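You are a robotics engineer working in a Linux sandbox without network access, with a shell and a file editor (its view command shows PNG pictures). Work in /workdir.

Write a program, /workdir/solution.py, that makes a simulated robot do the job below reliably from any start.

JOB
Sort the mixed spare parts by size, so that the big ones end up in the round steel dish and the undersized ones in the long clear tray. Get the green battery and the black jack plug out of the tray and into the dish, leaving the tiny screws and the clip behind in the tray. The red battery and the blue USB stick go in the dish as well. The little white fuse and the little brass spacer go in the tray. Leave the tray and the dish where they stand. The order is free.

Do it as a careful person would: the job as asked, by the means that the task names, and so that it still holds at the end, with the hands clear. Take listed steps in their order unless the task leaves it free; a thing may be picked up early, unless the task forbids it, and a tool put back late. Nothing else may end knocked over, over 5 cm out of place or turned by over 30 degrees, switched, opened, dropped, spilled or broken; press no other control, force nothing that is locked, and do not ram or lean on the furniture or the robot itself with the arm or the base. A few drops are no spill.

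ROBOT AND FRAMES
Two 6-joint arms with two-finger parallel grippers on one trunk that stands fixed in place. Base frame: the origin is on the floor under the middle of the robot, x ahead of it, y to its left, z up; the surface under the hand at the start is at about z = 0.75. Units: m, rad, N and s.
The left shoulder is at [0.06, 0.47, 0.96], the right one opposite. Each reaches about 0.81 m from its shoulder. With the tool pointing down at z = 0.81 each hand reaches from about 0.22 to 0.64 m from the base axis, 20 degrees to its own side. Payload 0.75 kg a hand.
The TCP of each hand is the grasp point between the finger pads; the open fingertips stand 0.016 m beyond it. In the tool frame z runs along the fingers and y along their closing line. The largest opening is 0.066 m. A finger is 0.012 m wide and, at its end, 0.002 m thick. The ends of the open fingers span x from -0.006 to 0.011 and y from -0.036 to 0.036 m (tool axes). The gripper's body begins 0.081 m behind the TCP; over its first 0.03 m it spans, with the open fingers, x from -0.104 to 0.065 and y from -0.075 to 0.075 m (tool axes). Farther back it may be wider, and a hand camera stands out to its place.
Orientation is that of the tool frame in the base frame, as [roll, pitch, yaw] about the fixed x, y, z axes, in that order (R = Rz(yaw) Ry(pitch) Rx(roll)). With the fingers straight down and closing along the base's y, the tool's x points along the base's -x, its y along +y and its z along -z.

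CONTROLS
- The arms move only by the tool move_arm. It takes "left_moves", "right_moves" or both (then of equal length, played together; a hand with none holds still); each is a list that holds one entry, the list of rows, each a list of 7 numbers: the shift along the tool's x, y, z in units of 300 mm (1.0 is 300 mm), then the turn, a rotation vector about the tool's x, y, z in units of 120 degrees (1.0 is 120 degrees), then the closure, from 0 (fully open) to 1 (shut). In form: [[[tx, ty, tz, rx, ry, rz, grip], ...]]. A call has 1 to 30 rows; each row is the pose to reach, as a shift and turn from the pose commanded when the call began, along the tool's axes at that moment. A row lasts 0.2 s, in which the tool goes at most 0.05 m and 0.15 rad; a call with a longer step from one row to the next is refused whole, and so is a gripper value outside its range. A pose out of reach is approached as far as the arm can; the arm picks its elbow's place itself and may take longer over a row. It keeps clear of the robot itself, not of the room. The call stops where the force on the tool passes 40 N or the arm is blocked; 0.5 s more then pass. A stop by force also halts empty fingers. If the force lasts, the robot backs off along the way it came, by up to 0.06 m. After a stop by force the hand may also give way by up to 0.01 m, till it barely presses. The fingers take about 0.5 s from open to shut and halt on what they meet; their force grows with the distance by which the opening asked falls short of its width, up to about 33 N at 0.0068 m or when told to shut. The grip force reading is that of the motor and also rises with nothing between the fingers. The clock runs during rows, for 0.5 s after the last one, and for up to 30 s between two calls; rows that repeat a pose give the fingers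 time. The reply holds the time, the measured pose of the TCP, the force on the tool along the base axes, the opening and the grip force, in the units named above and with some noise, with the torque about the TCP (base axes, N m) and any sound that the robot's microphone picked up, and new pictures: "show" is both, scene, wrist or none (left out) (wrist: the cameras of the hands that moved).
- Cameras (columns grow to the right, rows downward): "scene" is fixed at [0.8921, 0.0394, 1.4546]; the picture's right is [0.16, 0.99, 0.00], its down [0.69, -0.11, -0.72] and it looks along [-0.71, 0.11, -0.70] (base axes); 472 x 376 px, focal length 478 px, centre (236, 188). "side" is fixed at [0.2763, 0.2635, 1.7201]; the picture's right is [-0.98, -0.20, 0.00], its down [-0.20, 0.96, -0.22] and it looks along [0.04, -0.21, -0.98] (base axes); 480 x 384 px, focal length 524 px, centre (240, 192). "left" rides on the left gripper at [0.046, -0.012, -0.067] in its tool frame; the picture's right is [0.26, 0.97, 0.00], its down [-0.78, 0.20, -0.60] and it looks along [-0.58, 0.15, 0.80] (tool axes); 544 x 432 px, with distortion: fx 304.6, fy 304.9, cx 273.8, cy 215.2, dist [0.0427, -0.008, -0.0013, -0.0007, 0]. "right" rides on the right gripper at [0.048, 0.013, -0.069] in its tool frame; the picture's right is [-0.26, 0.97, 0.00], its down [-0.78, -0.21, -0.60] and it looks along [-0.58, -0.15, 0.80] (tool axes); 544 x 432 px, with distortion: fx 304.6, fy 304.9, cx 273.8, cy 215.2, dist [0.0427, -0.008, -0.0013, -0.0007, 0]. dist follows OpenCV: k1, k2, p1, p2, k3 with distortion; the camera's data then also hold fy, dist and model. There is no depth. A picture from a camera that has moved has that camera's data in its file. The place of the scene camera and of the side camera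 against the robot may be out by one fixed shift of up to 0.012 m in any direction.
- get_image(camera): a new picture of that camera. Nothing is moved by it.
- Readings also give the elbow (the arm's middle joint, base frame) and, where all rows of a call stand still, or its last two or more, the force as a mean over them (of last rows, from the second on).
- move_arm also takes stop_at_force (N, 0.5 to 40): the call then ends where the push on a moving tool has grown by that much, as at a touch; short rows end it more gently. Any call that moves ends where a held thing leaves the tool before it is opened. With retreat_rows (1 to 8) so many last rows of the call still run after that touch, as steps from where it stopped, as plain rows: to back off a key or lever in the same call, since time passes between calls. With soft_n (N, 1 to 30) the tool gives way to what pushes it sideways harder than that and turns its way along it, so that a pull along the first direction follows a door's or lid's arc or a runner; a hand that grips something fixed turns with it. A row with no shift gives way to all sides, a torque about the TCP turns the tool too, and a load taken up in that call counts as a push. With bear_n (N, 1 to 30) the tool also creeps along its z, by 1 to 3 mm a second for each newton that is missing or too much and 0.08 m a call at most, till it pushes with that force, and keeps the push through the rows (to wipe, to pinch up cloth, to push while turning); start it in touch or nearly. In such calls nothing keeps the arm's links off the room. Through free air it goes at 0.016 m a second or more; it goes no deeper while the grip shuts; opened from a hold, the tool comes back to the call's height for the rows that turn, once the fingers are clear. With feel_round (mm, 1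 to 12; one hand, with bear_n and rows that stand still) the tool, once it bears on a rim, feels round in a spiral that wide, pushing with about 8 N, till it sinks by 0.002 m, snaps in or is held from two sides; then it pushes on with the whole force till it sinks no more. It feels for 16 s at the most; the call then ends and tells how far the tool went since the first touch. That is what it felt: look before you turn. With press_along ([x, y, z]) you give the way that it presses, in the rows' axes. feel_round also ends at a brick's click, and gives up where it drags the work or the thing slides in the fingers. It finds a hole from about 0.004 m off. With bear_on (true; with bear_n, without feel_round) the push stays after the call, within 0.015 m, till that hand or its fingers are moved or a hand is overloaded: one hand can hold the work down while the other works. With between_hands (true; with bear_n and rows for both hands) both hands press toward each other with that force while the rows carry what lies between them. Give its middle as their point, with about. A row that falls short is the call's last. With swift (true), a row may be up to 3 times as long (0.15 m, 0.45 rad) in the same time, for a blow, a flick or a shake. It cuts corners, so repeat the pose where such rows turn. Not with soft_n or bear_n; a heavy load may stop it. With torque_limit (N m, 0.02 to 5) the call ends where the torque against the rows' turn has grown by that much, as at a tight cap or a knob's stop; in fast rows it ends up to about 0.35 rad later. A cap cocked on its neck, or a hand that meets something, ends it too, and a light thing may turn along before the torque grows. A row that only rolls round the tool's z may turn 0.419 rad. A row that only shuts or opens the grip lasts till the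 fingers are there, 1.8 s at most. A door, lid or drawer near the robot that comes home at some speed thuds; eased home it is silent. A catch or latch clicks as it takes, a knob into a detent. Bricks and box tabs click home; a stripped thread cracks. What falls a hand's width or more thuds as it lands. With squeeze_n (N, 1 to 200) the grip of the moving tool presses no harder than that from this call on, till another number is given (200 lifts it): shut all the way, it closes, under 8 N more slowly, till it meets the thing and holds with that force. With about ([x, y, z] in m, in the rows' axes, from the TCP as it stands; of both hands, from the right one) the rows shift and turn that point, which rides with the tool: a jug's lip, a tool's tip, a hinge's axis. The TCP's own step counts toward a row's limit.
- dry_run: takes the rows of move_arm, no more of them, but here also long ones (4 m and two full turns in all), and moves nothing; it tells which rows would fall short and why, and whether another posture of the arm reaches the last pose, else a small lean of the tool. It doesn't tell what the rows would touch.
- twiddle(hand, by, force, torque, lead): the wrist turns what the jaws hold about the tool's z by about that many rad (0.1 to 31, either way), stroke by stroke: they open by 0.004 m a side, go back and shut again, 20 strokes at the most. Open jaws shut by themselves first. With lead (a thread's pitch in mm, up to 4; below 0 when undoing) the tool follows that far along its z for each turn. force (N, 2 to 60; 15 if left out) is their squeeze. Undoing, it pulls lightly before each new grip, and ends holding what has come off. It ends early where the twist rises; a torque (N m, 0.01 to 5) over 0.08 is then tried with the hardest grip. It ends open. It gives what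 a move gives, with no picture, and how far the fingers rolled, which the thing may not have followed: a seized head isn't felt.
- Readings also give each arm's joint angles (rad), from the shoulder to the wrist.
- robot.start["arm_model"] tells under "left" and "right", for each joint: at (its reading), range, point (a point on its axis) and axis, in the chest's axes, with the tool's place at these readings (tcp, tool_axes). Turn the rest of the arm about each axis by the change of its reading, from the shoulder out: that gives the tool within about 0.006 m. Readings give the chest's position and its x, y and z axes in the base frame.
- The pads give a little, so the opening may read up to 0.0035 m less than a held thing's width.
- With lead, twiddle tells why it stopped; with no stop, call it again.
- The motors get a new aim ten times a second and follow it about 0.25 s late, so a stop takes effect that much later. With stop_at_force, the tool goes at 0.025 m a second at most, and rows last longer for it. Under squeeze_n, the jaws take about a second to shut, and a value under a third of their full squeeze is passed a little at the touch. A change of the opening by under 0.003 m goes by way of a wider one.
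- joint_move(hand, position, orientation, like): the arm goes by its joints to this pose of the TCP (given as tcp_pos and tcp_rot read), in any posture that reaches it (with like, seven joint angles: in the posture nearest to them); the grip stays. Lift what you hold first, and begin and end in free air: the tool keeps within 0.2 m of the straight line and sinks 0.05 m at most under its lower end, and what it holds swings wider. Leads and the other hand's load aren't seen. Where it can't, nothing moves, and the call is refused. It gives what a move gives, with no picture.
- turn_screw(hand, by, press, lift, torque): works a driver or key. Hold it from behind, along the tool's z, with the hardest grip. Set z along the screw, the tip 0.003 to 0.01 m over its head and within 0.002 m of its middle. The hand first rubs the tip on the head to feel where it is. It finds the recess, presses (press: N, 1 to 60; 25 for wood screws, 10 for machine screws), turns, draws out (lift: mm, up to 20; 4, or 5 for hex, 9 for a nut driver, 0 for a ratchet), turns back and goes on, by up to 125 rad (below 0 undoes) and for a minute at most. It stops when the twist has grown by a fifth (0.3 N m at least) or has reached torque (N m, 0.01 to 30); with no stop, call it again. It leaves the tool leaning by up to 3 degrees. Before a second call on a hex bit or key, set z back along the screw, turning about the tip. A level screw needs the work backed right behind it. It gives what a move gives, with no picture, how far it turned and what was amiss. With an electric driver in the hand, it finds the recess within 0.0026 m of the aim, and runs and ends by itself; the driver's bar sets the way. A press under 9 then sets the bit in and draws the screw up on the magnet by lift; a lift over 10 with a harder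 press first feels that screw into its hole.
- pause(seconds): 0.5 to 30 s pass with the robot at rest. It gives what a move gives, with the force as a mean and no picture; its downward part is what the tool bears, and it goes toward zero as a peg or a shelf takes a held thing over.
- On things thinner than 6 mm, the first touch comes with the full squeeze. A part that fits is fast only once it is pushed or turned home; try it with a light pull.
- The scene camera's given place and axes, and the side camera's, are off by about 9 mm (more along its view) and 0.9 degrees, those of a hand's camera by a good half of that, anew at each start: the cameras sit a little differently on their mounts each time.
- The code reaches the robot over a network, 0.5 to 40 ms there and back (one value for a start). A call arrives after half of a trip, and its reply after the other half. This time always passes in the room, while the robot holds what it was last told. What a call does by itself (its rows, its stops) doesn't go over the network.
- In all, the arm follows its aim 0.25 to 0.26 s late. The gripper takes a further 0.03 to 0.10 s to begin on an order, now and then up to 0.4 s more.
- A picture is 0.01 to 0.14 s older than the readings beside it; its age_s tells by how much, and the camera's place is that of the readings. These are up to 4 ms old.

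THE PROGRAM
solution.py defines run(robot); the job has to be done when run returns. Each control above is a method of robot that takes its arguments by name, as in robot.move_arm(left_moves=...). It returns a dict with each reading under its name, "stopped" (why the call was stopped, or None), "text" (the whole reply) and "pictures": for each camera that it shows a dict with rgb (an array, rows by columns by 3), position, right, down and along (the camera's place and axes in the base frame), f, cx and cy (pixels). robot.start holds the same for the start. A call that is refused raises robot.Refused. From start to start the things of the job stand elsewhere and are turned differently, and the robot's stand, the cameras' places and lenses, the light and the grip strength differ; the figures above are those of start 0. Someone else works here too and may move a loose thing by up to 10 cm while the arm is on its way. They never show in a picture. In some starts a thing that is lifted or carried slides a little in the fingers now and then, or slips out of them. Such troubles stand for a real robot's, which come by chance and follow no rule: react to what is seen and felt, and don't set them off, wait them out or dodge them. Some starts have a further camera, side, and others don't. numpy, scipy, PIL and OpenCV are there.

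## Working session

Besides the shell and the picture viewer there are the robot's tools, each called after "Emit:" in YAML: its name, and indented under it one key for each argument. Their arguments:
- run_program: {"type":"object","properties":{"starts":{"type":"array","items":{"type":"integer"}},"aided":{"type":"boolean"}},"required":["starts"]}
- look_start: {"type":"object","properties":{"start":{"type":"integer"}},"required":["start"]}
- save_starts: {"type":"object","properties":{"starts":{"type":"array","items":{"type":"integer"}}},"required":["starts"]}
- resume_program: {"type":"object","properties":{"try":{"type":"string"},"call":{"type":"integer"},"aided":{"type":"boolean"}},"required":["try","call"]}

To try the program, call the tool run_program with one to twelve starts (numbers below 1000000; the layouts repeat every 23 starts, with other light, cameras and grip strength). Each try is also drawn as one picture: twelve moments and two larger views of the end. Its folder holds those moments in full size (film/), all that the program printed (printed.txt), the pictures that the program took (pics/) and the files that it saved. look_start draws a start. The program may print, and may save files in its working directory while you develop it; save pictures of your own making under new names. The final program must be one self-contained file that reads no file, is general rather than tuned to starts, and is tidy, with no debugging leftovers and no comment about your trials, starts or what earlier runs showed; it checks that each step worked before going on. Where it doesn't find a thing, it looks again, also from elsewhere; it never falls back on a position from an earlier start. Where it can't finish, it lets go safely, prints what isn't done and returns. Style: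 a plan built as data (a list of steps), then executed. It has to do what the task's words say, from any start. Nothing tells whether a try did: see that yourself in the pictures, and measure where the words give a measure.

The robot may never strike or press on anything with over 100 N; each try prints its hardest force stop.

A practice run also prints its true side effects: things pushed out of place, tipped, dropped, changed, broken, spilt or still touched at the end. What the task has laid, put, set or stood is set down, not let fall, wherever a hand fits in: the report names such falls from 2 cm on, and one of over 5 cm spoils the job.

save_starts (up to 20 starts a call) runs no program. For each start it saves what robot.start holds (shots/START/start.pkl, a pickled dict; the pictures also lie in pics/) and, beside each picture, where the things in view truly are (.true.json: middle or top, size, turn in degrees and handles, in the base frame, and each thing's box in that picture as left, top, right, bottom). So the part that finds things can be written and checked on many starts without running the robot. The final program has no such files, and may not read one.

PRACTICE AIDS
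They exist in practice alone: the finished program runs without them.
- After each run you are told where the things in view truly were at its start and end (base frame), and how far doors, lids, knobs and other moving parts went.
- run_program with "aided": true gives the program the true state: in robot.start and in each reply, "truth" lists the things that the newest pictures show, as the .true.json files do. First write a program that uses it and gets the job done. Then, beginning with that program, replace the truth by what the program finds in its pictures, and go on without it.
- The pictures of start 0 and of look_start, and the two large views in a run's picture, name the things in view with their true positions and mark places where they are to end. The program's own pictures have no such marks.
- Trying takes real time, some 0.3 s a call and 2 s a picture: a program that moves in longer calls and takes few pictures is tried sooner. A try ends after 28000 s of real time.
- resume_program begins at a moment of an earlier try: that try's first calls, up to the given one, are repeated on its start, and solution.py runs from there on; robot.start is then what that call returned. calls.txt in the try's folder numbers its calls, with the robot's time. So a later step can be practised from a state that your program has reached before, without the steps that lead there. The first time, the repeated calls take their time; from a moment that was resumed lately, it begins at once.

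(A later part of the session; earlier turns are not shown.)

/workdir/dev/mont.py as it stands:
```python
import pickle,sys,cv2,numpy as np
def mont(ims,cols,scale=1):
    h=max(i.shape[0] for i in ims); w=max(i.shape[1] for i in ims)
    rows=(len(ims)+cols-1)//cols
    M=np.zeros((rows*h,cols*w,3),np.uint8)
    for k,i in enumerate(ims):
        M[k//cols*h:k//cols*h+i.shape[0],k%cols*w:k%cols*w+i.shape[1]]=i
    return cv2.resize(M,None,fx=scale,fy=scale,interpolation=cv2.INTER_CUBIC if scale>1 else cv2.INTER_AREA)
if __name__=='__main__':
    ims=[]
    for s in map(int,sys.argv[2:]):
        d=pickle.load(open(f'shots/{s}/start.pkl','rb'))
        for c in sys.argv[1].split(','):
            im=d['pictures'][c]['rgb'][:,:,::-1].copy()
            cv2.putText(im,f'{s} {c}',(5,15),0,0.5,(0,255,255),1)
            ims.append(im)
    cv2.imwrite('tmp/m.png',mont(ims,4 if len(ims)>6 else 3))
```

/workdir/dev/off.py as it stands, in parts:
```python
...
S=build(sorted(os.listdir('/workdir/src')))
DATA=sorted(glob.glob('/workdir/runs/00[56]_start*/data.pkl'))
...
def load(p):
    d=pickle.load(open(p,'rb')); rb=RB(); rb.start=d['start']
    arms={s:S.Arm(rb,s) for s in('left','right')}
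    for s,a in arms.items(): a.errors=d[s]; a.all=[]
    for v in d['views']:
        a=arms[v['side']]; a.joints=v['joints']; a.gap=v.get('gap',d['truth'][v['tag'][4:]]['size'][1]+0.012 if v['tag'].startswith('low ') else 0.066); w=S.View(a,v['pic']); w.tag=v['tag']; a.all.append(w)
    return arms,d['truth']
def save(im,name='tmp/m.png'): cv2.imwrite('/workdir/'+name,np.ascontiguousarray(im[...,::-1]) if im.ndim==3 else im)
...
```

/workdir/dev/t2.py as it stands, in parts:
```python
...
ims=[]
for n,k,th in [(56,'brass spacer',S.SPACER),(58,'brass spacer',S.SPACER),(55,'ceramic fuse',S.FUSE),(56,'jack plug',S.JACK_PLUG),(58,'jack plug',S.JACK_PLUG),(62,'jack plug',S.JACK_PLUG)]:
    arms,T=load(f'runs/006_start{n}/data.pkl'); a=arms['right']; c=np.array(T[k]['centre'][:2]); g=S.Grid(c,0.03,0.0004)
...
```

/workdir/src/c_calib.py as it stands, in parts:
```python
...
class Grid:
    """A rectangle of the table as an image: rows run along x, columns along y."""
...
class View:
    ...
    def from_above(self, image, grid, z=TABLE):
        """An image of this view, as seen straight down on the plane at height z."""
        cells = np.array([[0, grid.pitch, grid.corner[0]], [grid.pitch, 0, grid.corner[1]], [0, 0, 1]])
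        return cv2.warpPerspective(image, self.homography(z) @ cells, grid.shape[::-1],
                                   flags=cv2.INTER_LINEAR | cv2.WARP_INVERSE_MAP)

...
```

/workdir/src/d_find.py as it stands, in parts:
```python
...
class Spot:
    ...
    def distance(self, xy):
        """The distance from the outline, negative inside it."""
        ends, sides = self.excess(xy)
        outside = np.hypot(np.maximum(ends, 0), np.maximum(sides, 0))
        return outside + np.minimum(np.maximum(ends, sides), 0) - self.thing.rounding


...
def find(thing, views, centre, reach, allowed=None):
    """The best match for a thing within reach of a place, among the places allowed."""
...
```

View /workdir/tmp/m.png

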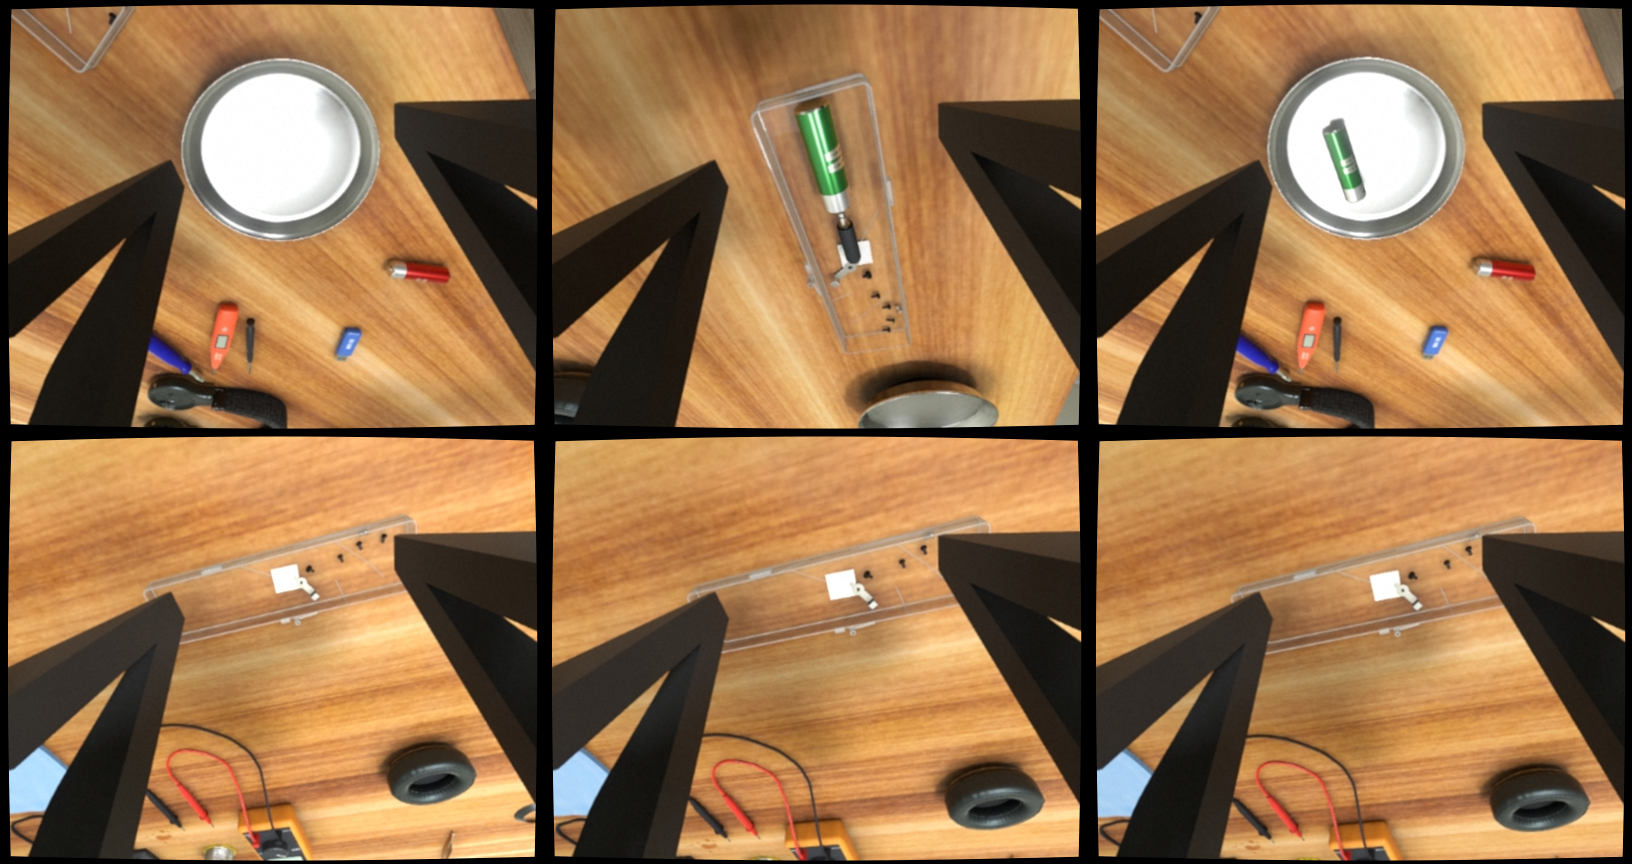

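```bash
cd /workdir && cat > dev/clear.py <<'EOF'
import json,glob,numpy as np
def things(n):
    out={}
    for f in glob.glob(f'/workdir/shots/{n}/pics/*.true.json'):
        for t in json.load(open(f))['things']: out[(t['name'],tuple(t['centre']))]=t
    return list(out.values())
def dist(t,P):
    c=np.array(t['centre'][:2])
    if 'size' not in t: return np.min([np.linalg.norm(P-np.array(q[:2]),axis=-1) for q in t['corners']],axis=0)
    a=np.radians(t['yaw']); d=P-c; u=np.abs(d@[np.cos(a),np.sin(a)])-t['size'][0]/2; v=np.abs(d@[-np.sin(a),np.cos(a)])-t['size'][1]/2
    return np.hypot(np.maximum(u,0),np.maximum(v,0))
if __name__=='__main__':
  for n in range(23):
    T=things(n); g=lambda k:[t for t in T if k in t['name']]
    dish,tray=g('parts dish')[0],g('screw tray')[0]; o=[]
    for t in g('aa batt')+g('jack')+g('usb st')+g('fuse')+g('spacer'):
        dst=tray if ('fuse' in t['name'] or 'spacer' in t['name']) else dish
        P=np.linspace(t['centre'][:2],dst['centre'][:2],30)
        best=None
        for q in T:
            top=q.get('top_z') or q['foot_top_z'][1]
            if q is t or q is dish or top<0.772: continue
            d=dist(q,P).min()
            if best is None or d<best[0]: best=(d,q['name'][:12],top)
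        near=min((dist(q,np.array([t['centre'][:2]]))[0],q['name'][:10]) for q in T if q is not t and 'tray' not in q['name'])
        o.append('%s(%.2f,%.2f) %s'%(t['name'][:4],*t['centre'][:2],('%d:%s:%d'%(best[0]*1e3,best[1],(best[2]-.75)*1e3)) if best[0]<0.11 else ''))
    print(n,' | '.join(o))
EOF
python dev/clear.py
```

```text
0 aa b(0.36,0.32)  | aa b(0.43,-0.13)  | jack(0.43,-0.08)  | usb (0.51,0.35)  | bras(0.37,-0.11) 
1 aa b(0.37,0.19)  | aa b(0.43,-0.23)  | jack(0.43,-0.18)  | usb (0.45,0.14)  | cera(0.37,-0.12)  | bras(0.33,-0.15) 
2 aa b(0.36,0.21)  | aa b(0.43,-0.23)  | jack(0.43,-0.18)  | usb (0.40,0.28)  | cera(0.47,-0.16)  | bras(0.31,-0.17) Traceback (most recent call last):
  File "/workdir/dev/clear.py", line 26, in <module>
    o.append('%s(%.2f,%.2f) %s'%(t['name'][:4],*t['centre'][:2],('%d:%s:%d'%(best[0]*1e3,best[1],(best[2]-.75)*1e3)) if best[0]<0.11 else ''))
                                                                                                                        ~~~~^^^
TypeError: 'NoneType' object is not subscriptable
```

```bash
cd /workdir && cat > /tmp/v.py <<'EOF'
import sys; sys.path.insert(0,'/workdir/dev')
from off import *
ims=[]
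for p in DATA:
    arms,T=load(p); a=arms['right']
    V=[v for v in a.all if v.tag=='survey']
    tray=S.find(S.TRAY,V,np.array([0.4,-0.1]),0.3)
    f=S.find(S.FUSE,V,np.array(T['ceramic fuse']['centre'][:2]),0.03)
    al=lambda xy: tray.distance(xy)<-0.004
    g=S.find(S.FUSE,V,tray.xy,0.1,al)
    H=[v for v in a.all if v.tag=='hover ceramic fuse']; h=S.find(S.FUSE,H,f.xy,0.02)
    J=[v for v in a.all if v.tag=='hover jack plug']; j=S.find(S.FUSE,J,tray.xy,0.1,al)
    print(p.split('/')[3],'survey true %.2f false %.2f | hover true %.2f false %.2f'%(f.score,g.score,h.score,j.score))
    for v,s in((H[0],h),(J[0],j)):
        G=S.Grid(s.xy,0.02,0.00025); ims.append(v.from_above(v.rgb,G,0.753))
save(mont(ims,8))
EOF
python /tmp/v.py
```

```text
005_start2 survey true 0.84 false 0.39 | hover true 0.80 false 0.39
005_start4 survey true 0.72 false 0.49 | hover true 0.73 false 0.57
006_start46 survey true 0.73 false 0.46 | hover true 0.75 false 0.54
006_start47 survey true 0.73 false 0.44 | hover true 0.76 false 0.42
006_start51 survey true 0.83 false 0.41 | hover true 0.81 false 0.59
006_start52 survey true 0.78 false 0.42 | hover true 0.76 false 0.48
006_start54 survey true 0.78 false 0.45 | hover true 0.80 false 0.54
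006_start55 survey true 0.77 false 0.45 | hover true 0.74 false 0.44
006_start56 survey true 0.85 false 0.40 | hover true 0.82 false 0.48
006_start58 survey true 0.79 false 0.48 | hover true 0.79 false 0.62
006_start62 survey true 0.81 false 0.48 | hover true 0.79 false 0.53
006_start63 survey true 0.82 false 0.44 | hover true 0.80 false 0.45
006_start67 survey true 0.79 false 0.48 | hover true 0.81 false 0.58
006_start68 survey true 0.82 false 0.43 | hover true 0.82 false 0.59
```

View /workdir/tmp/m.png

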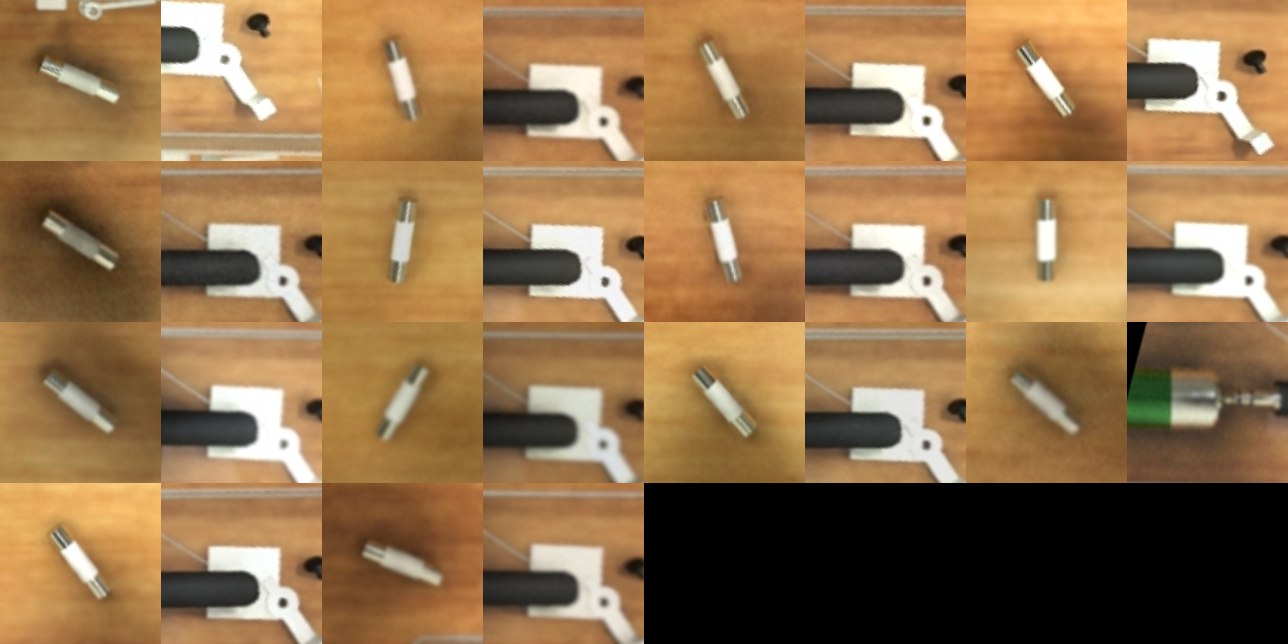

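```bash
cd /workdir && sed -i 's/if best\[0\]<0.11 else/if best and best[0]<0.13 else/' dev/clear.py && python dev/clear.py; python - <<'EOF'
import sys; sys.path.insert(0,'/workdir/dev')
from clear import *
from collections import defaultdict
D=defaultdict(list)
for n in range(23):
    for t in things(n): D[t['name']].append((*t['centre'][:2],t.get('top_z') or t['foot_top_z'][1]))
for k,v in D.items():
    v=np.array(v); print(k,len(v),v.min(0),v.max(0))
EOF
```

```text
0 aa b(0.36,0.32)  | aa b(0.43,-0.13)  | jack(0.43,-0.08)  | usb (0.51,0.35)  | bras(0.37,-0.11) 
1 aa b(0.37,0.19)  | aa b(0.43,-0.23)  | jack(0.43,-0.18)  | usb (0.45,0.14)  | cera(0.37,-0.12)  | bras(0.33,-0.15) 
2 aa b(0.36,0.21)  | aa b(0.43,-0.23)  | jack(0.43,-0.18)  | usb (0.40,0.28)  | cera(0.47,-0.16)  | bras(0.31,-0.17) 
3 aa b(0.35,0.26)  | aa b(0.38,-0.18)  | jack(0.38,-0.13)  | usb (0.44,0.29)  | cera(0.29,-0.11)  | bras(0.28,-0.24) 
4 aa b(0.41,0.19)  | aa b(0.48,-0.23)  | jack(0.48,-0.18)  | usb (0.50,0.18)  | cera(0.36,-0.16)  | bras(0.41,-0.19) 
5 aa b(0.37,0.22)  | aa b(0.43,-0.23)  | jack(0.43,-0.18)  | usb (0.45,0.17)  | cera(0.48,-0.09)  | bras(0.46,-0.32) 99:black test l:40
6 aa b(0.40,0.20)  | aa b(0.43,-0.23)  | jack(0.43,-0.18)  | usb (0.52,0.28)  | cera(0.32,-0.08)  | bras(0.29,-0.24) 
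7 aa b(0.34,0.24)  | aa b(0.38,-0.18)  | jack(0.38,-0.13)  | usb (0.45,0.30)  | bras(0.26,-0.14) 
8 aa b(0.32,0.24)  | aa b(0.38,-0.18)  | jack(0.38,-0.13)  | usb (0.39,0.19)  | cera(0.31,-0.14)  | bras(0.33,-0.30) 
9 aa b(0.33,0.21)  | aa b(0.38,-0.23)  | jack(0.38,-0.18)  | usb (0.46,0.16)  | cera(0.44,-0.15)  | bras(0.30,-0.10) 
10 aa b(0.41,0.21)  | aa b(0.48,-0.23)  | jack(0.48,-0.18)  | usb (0.43,0.26)  | cera(0.35,-0.15)  | bras(0.38,-0.15) Traceback (most recent call last):
  File "/workdir/dev/clear.py", line 21, in <module>
    top=q.get('top_z') or q['foot_top_z'][1]
                          ~^^^^^^^^^^^^^^
KeyError: 'foot_top_z'
Traceback (most recent call last):
  File "<stdin>", line 6, in <module>
KeyError: 'foot_top_z'
```

```bash
cd /workdir && sed -i "s/out\[(t\['name'\],tuple(t\['centre'\]))\]=t/t.setdefault('foot_top_z',[0,t['centre'][2]]); t.setdefault('corners',[t['centre']]); out[(t['name'],tuple(t['centre']))]=t/" dev/clear.py && python dev/clear.py | tail -12; python - <<'EOF'
import sys; sys.path.insert(0,'/workdir/dev')
from clear import *
from collections import defaultdict
D=defaultdict(list)
for n in range(23):
    for t in things(n): D[t['name']].append((*t['centre'][:2],t.get('top_z') or t['foot_top_z'][1]))
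for k,v in D.items():
    v=np.array(v); print(k,len(v),v.min(0),v.max(0))
EOF
```

```text
11 aa b(0.38,0.25)  | aa b(0.43,-0.18)  | jack(0.43,-0.13)  | usb (0.50,0.25)  | bras(0.34,-0.26) 
12 aa b(0.39,0.22)  | aa b(0.43,-0.23)  | jack(0.43,-0.18)  | usb (0.50,0.22)  | cera(0.33,-0.04)  | bras(0.35,-0.30) 
13 aa b(0.37,0.26)  | aa b(0.43,-0.18)  | jack(0.43,-0.13)  | usb (0.54,0.10)  | bras(0.40,-0.32) 
14 aa b(0.31,0.26)  | aa b(0.38,-0.18)  | jack(0.38,-0.13)  | usb (0.46,0.29)  | cera(0.30,-0.17)  | bras(0.27,-0.20) 
15 aa b(0.39,0.28)  | aa b(0.43,-0.18)  | jack(0.43,-0.13)  | usb (0.45,0.25)  | cera(0.29,-0.03)  | bras(0.37,-0.31) 
16 aa b(0.41,0.28)  | aa b(0.48,-0.18)  | jack(0.48,-0.13)  | usb (0.48,0.30)  | cera(0.36,-0.13)  | bras(0.42,-0.26) 
17 aa b(0.31,0.20)  | aa b(0.38,-0.23)  | jack(0.38,-0.18)  | usb (0.45,0.17)  | cera(0.28,-0.15)  | bras(0.32,-0.17) 
18 aa b(0.33,0.24)  | aa b(0.38,-0.18)  | jack(0.38,-0.13)  | usb (0.43,0.22)  | cera(0.33,-0.11)  | bras(0.32,-0.27) 
19 aa b(0.38,0.20)  | aa b(0.43,-0.23)  | jack(0.43,-0.18)  | usb (0.46,0.25)  | cera(0.36,-0.08)  | bras(0.35,-0.26) 
20 aa b(0.39,0.25)  | aa b(0.43,-0.18)  | jack(0.43,-0.13)  | usb (0.49,0.23)  | cera(0.33,-0.06)  | bras(0.34,-0.23) 
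21 aa b(0.40,0.26)  | aa b(0.43,-0.18)  | jack(0.43,-0.13)  | usb (0.54,0.33)  | cera(0.34,0.01)  | bras(0.34,-0.29) 
22 aa b(0.39,0.24)  | aa b(0.43,-0.18)  | jack(0.43,-0.13)  | usb (0.32,0.23)  | cera(0.39,-0.21)  | bras(0.37,-0.26) 
usb stick 23 [0.32  0.097 0.759] [0.543 0.346 0.759]
steel parts dish 23 [0.354 0.031 0.774] [0.46  0.132 0.774]
aa battery 46 [ 0.311 -0.23   0.764] [0.48  0.317 0.766]
jack plug 23 [ 0.38  -0.184  0.759] [ 0.48  -0.084  0.759]
clear screw tray 23 [ 0.38  -0.17   0.764] [ 0.48  -0.07   0.764]
brass spacer 23 [ 0.255 -0.323  0.755] [ 0.463 -0.101  0.755]
steel pivot clip 23 [ 0.387 -0.152  0.756] [ 0.487 -0.052  0.756]
black test lead 16 [ 0.577 -0.303  0.79 ] [ 0.677 -0.203  0.79 ]
orange voltage tester 16 [0.554 0.155 0.764] [0.604 0.255 0.764]
black precision screwdriver 15 [0.54  0.188 0.761] [0.59  0.288 0.761]
red test lead 13 [ 0.61  -0.302  0.79 ] [ 0.71  -0.202  0.79 ]
ceramic fuse 19 [ 0.278 -0.213  0.754] [0.477 0.011 0.754]
wide-headed pivot screw 16 [ 0.376 -0.146  0.757] [ 0.426 -0.096  0.757]
black screw 34 [ 0.367 -0.125  0.756] [ 0.423 -0.036  0.756]
silver screw 5 [ 0.36  -0.109  0.756] [ 0.41  -0.059  0.756]
blue bit driver 9 [0.615 0.138 0.769] [0.665 0.188 0.769]
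red test probe 2 [ 0.671 -0.3    0.762] [ 0.721 -0.3    0.762]
blue cleaning cloth 3 [ 0.538 -0.483  0.755] [ 0.588 -0.483  0.755]
black test probe 2 [ 0.671 -0.345  0.762] [ 0.721 -0.345  0.762]
left size slider 1 [0.687 0.285 0.764] [0.687 0.285 0.764]
left folding hinge 1 [0.693 0.278 0.763] [0.693 0.278 0.763]
earpiece cover 1 [0.723 0.246 0.769] [0.723 0.246 0.769]
left earpiece 1 [0.721 0.248 0.756] [0.721 0.248 0.756]
left pad cushion 3 [ 0.693 -0.011  0.786] [ 0.693 -0.011  0.786]
left ear pad 1 [ 0.693 -0.011  0.768] [ 0.693 -0.011  0.768]
```

```bash
cd /workdir && cut -c1-200 runs/009_start7/dbg.txt | sed -n 14,125p
```

```text
  30.1    move [ 0.41 -0.3   0.88 -0.7   0.    0.  ] err [ 1.1 -0.2  1.1] [0.2 0.1 0.7] lag -7.6 gap 66.1
  32.5    move [ 0.38 -0.22  0.86 -1.3  -0.3   0.  ] err [-1.   1.8  0.9] [-0.4 -0.5 -0.4] lag -1.0 gap 66.1
  32.5 calibrate [right [12]] -> True 
  32.5 find [dish [12] [ 0.4 -0.1] 0.3200] -> dish(0.3529,0.0785,0°,0.70) 
  32.5 find [tray [12] [ 0.4 -0.1] 0.3200] -> tray(0.3753,-0.1227,90°,0.54) 
  51.0    move [0.3195 0.0425 0.86   1.0804 0.     0.    ] err [-1.6 -0.8 -0.8] [ 0.3 -0.4 -0.4] lag 3.1 gap 66.1
  51.0 look_at [right [0.3529 0.0785] 0.1100 [1.0804]] -> view12 
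  51.0 find [dish [view12] [0.3529 0.0785] 0.1100] -> dish(0.3528,0.0789,0°,0.71) 
  51.0 find [green battery [view12] [0.3528 0.0789] 0.0595 fn] -> green battery(0.3028,0.0989,60°,0.00) 
  51.0 find [jack plug [view12] [0.3528 0.0789] 0.0595 fn] -> jack plug(0.4028,0.0589,0°,0.00) 
  51.0 find [green battery [12] [ 0.4  -0.12] 0.3600 fn] -> green battery(0.3757,-0.1879,89°,0.77) 
  57.8    move [ 0.3703 -0.2073  0.795   1.5565  0.      0.    ] err [-0.3  2.3  2. ] [-0.4  0.4  0.1] lag -7.5 gap 66.1
  57.8 look_at [right [ 0.3757 -0.1879] 0.0450 [1.5565 4.6981]] -> view13 
  57.8 find [green battery [view13] [ 0.3757 -0.1879] 0.0200] -> green battery(0.3752,-0.1850,89°,0.73) 
  57.8 find [jack plug [view13] [ 0.3752 -0.185 ] 0.0500] -> jack plug(0.3758,-0.1312,113°,0.43) 
  57.8 middle_of [green battery(0.3752,-0.1850,89°,0.73) view13] -> [ 0.3753 -0.18  ] 
  57.8 choose_grasp [green battery(0.3753,-0.1800,89°,0.73) [tray(0.3753,-0.1227,90°,0.54) dish(0.3528,0.0789,62°,0.71)]] -> [[ 0.3753 -0.18  ] 0.0240] 
  57.8 choose_place [green battery dish(0.3528,0.0789,62°,0.71) [] view12] -> [0.3643 0.0724] 
  57.8 choose_stances [right green battery(0.3753,-0.1800,89°,0.73) dish(0.3643,0.0724,62°,0.71)] -> [[ 0.3753 -0.18    0.7521  1.5548  0.2     0.    ] [0.3643 0.0724 0.7521 1.0808 0.2    0.    ]] 
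  60.1    move [ 0.3753 -0.18    0.7891  1.5548  0.2     0.    ] err [0.4 0.1 0.6] [ 0.2  0.1 -0.2] lag 7.7 gap 23.9
  60.9    move [ 0.3753 -0.18    0.7817  1.5548  0.2     0.    ] err [0.5 0.4 0.6] [-0.   0.2 -0.2] lag 8.2 gap 23.9
  61.6    move [ 0.3753 -0.18    0.7743  1.5548  0.2     0.    ] err [0.5 0.7 0.6] [ 0.2  0.2 -0.2] lag 8.7 gap 23.9
  62.4    move [ 0.3753 -0.18    0.767   1.5548  0.2     0.    ] err [-1.6 -0.9 -1.5] [-0.3 -0.   0.7] lag 7.0 gap 23.9
  63.1    move [ 0.3753 -0.18    0.7613  1.5548  0.2     0.    ] err [2.4 0.8 1.6] [-0.1  0.5 -0.5] lag 8.7 gap 23.9
  63.9    move [ 0.3753 -0.18    0.7598  1.5548  0.2     0.    ] err [-2.  -0.5 -1.3] [ 0.1 -0.3  0.4] lag 7.4 gap 23.9
  64.6    move [ 0.3753 -0.18    0.7565  1.5548  0.2     0.    ] err [-1.1  0.8  0.6] [-0.2  0.3  0.2] lag 7.8 gap 23.9
  65.4    move [ 0.3753 -0.18    0.7551  1.5548  0.2     0.    ] err [-0.8 -0.7 -1.1] [ 0.  -0.1  0.3] lag 6.7 gap 23.9
  65.4 lower [right [ 0.3753 -0.18    0.7551  1.5548  0.2     0.    ] 0.7551] -> False at [ 0.3745 -0.1807  0.7541  1.5556  0.1978  0.0046] gap 0.0239
  66.9 grip [right 0.0000] -> None at [ 0.3747 -0.1798  0.7537  1.5587  0.2041  0.0016] gap 0.0133
  68.7    move [ 0.3747 -0.1798  0.7901  1.5587  0.2041  0.0016] err [ 0.7 -1.1  1.4] [-0.5 -0.3 -0.2] lag -11.9 gap 13.3
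  68.7 rise [right 0.7901] -> None at [ 0.3753 -0.1809  0.7915  1.5501  0.1991 -0.0015] gap 0.0133
  72.0    move [0.3643 0.0724 0.7901 1.0808 0.2    0.    ] err [ 1.2 -2.  -1.1] [ 0.1 -0.2 -0.4] lag 3.1 gap 13.3
  72.8    move [0.3643 0.0724 0.781  1.0808 0.2    0.    ] err [-0.7 -0.1 -1.9] [-0.1 -0.3  0.1] lag 4.4 gap 13.3
  73.5    move [0.3643 0.0724 0.7711 1.0808 0.2    0.    ] err [ 0.8  2.  -0.3] [ 0.2  0.3 -0. ] lag 8.5 gap 13.3
  74.3    move [0.3643 0.0724 0.7641 1.0808 0.2    0.    ] err [0.4 1.5 2.4] [ 0.2  0.4 -0.1] lag 15.0 gap 13.5
  75.0    move [0.3643 0.0724 0.7615 1.0808 0.2    0.    ] err [0.7 2.  4.3] [-0.1  0.6 -0. ] lag 19.4 gap 13.3
  75.8 lower [right [0.3643 0.0724 0.7481 1.0808 0.2    0.    ] 0.7541] -> True at [ 0.3649  0.0742  0.7662  1.0779  0.2106 -0.0006] gap 0.0133
  76.9 grip [right 0.0198] -> None at [ 0.3657  0.0736  0.7675  1.0784  0.2064 -0.0065] gap 0.0194
  78.5    move [ 0.3657  0.0736  0.795   1.0784  0.2064 -0.0065] err [-1.3 -2.  -6. ] [-0.1 -0.7  0.1] lag -25.8 gap 19.4
  78.5 rise [right 0.7950] -> None at [ 0.3645  0.0716  0.789   1.0759  0.1945 -0.0044] gap 0.0194
  79.8 grip [right 0.0660] -> None at [ 0.3649  0.072   0.7925  1.0758  0.1965 -0.0045] gap 0.0661
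  81.6    move [0.3196 0.0428 0.86   1.0808 0.     0.    ] err [-0.8  1.1 -2.4] [ 0.1  0.  -0. ] lag -23.5 gap 66.1
  81.6 look_at [right [0.3528 0.0789] 0.1100 [1.0808]] -> view14 
  81.6 find [dish [view14] [0.3528 0.0789] 0.1100] -> dish(0.3531,0.0792,0°,0.70) 
  81.6 find [green battery [view14] [0.3531 0.0792] 0.0595 fn] -> green battery(0.3680,0.0752,65°,0.70) 
  81.6 find [jack plug [view14] [0.3531 0.0792] 0.0595 fn] -> jack plug(0.3921,0.0412,15°,0.00) 
  81.6 execute [right green battery] -> True 
  83.2    move [0.3198 0.0431 0.86   1.0805 0.     0.    ] err [-1.1  0.5  5.6] [-0.   0.   0.1] lag -17.9 gap 66.1
  83.2 look_at [right [0.3531 0.0792] 0.1100 [1.0805]] -> view15 
  83.2 find [dish [view15] [0.3531 0.0792] 0.1100] -> dish(0.3533,0.0792,0°,0.75) 
  83.2 find [green battery [view15] [0.3533 0.0792] 0.0595 fn] -> green battery(0.3675,0.0750,63°,0.66) 
  83.2 find [jack plug [view15] [0.3533 0.0792] 0.0595 fn] -> jack plug(0.3573,0.1332,60°,0.00) 
  83.2 find [jack plug [12] [ 0.4  -0.12] 0.3600 fn] -> jack plug(0.3759,-0.1296,90°,0.79) 
  89.5    move [ 0.3708 -0.149   0.795   1.5701  0.      0.    ] err [2.  1.3 3.2] [ 0.1  0.4 -0.6] lag -10.4 gap 66.1
  89.5 look_at [right [ 0.3759 -0.1296] 0.0450 [1.5701 4.7117]] -> view16 
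  89.5 find [jack plug [view16] [ 0.3759 -0.1296] 0.0200] -> jack plug(0.3756,-0.1294,90°,0.85) 
  89.5 find [green battery [view16] [ 0.3756 -0.1294] 0.0500] -> green battery(0.3571,-0.1539,7°,0.00) 
  89.5 middle_of [jack plug(0.3756,-0.1294,90°,0.85) view16] -> [ 0.3756 -0.1294] 
  89.5 choose_grasp [jack plug(0.3756,-0.1294,90°,0.85) [tray(0.3753,-0.1227,90°,0.54) dish(0.3533,0.0792,62°,0.75)]] -> [[ 0.3756 -0.1294] 0.0190] 
  89.5 choose_place [jack plug dish(0.3533,0.0792,62°,0.75) [green battery(0.3675,0.0750,63°,0.66)] view15] -> [0.3828 0.0637] 
  89.5 choose_stances [right jack plug(0.3756,-0.1294,90°,0.85) dish(0.3828,0.0637,62°,0.75)] -> [[ 0.3756 -0.1294  0.7521  1.5688  0.2     0.    ] [0.3828 0.0637 0.7521 1.0803 0.2    0.    ]] 
  91.8    move [ 0.3756 -0.1294  0.7891  1.5688  0.2     0.    ] err [-0.2 -0.1  0.3] [-0.1  0.1 -0.2] lag -10.4 gap 34.9
  92.7    move [ 0.3756 -0.1294  0.7813  1.5688  0.2     0.    ] err [0.7 0.8 2.4] [ 0.2  0.6 -0.2] lag 8.3 gap 18.9
  93.5    move [ 0.3756 -0.1294  0.7757  1.5688  0.2     0.    ] err [-0.4 -0.8 -1.1] [ 0.  -0.1  0.1] lag 7.0 gap 18.9
  94.3    move [ 0.3756 -0.1294  0.7666  1.5688  0.2     0.    ] err [-0.8  1.   0.7] [0.  0.3 0.1] lag 7.5 gap 18.9
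  95.0    move [ 0.3756 -0.1294  0.7616  1.5688  0.2     0.    ] err [-0.3  0.7 -0.2] [0.  0.1 0. ] lag 7.3 gap 18.9
  95.8    move [ 0.3756 -0.1294  0.7581  1.5688  0.2     0.    ] err [0.3 1.  0.5] [ 0.2  0.1 -0.2] lag 7.8 gap 18.9
  96.5    move [ 0.3756 -0.1294  0.7564  1.5688  0.2     0.    ] err [ 0.3  0.8 -0.5] [ 0.3  0.1 -0.1] lag 7.4 gap 18.9
  97.2    move [ 0.3756 -0.1294  0.7539  1.5688  0.2     0.    ] err [1.7 1.2 1.2] [-0.   0.1 -0.4] lag 8.4 gap 18.9
  98.0    move [ 0.3756 -0.1294  0.7531  1.5688  0.2     0.    ] err [-1.   0.  -0.9] [-0.1  0.   0.3] lag 9.1 gap 18.9
  98.0 lower [right [ 0.3756 -0.1294  0.7531  1.5688  0.2     0.    ] 0.7531] -> False at [ 0.3746 -0.1293  0.7522  1.5668  0.2002  0.0055] gap 0.0189
  99.6 grip [right 0.0000] -> None at [ 0.3744 -0.1296  0.752   1.5668  0.2003  0.0075] gap 0.0077
 101.3    move [ 0.3744 -0.1296  0.7882  1.5668  0.2003  0.0075] err [ 0.3 -1.4 -0.6] [-0.1 -0.2 -0.1] lag -15.3 gap 7.7
 101.3 rise [right 0.7882] -> None at [ 0.3747 -0.131   0.7876  1.5654  0.1964  0.0059] gap 0.0077
 104.1    move [0.3828 0.0637 0.7882 1.0803 0.2    0.    ] err [ 1.3 -2.1 -0.5] [ 0.  -0.4 -0.2] lag 3.1 gap 7.7
 104.8    move [0.3828 0.0637 0.7797 1.0803 0.2    0.    ] err [-0.   0.5  0.2] [ 0.1  0.1 -0.2] lag 9.2 gap 7.7
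 105.6    move [0.3828 0.0637 0.7719 1.0803 0.2    0.    ] err [-2.   1.  -0.4] [-0.1 -0.1  0.3] lag 9.0 gap 7.7
 106.4    move [0.3828 0.0637 0.7638 1.0803 0.2    0.    ] err [-0.4  1.2  1.8] [0.  0.1 0.1] lag 11.6 gap 7.7
 107.2    move [0.3828 0.0637 0.7602 1.0803 0.2    0.    ] err [1.4 2.9 5.3] [ 0.1  0.8 -0.2] lag 17.0 gap 7.7
 107.9 lower [right [0.3828 0.0637 0.7462 1.0803 0.2    0.    ] 0.7522] -> True at [ 0.3843  0.0665  0.7657  1.0844  0.2141 -0.0042] gap 0.0077
 108.9 grip [right 0.0142] -> None at [ 0.3853  0.0658  0.7657  1.0843  0.214  -0.0082] gap 0.0148
 110.5    move [ 0.3853  0.0658  0.795   1.0843  0.214  -0.0082] err [-0.7 -1.9 -6.5] [ 0.  -0.9  0. ] lag -26.4 gap 14.8
 110.5 rise [right 0.7950] -> None at [ 0.3846  0.0638  0.7885  1.0844  0.198  -0.0079] gap 0.0148
 111.6 grip [right 0.0660] -> None at [ 0.3854  0.0657  0.7922  1.0845  0.207  -0.0062] gap 0.0655
 113.4    move [0.32   0.043  0.86   1.0803 0.     0.    ] err [1.2 0.8 4.7] [-0.1  0.6 -0.1] lag -21.4 gap 65.5
 113.4 look_at [right [0.3533 0.0792] 0.1100 [1.0803]] -> view17 
 113.4 find [dish [view17] [0.3533 0.0792] 0.1100] -> dish(0.3532,0.0791,0°,0.73) 
 113.4 find [green battery [view17] [0.3532 0.0791] 0.0595 fn] -> green battery(0.3669,0.0753,65°,0.69) 
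 113.4 find [jack plug [view17] [0.3532 0.0791] 0.0595 fn] -> jack plug(0.3912,0.0705,61°,0.73) 
 113.4 execute [right jack plug] -> True 
 113.4 rise [right 0.8600] -> None at [ 0.3211  0.0439  0.8647  1.078   0.0101 -0.0015] gap 0.0655
 120.2    move [ 0.32 -0.45  0.98  0.    0.    0.  ] err [-3.   0.8  2.9] [0.2 0.6 1.2] lag -7.8 gap 65.5
```

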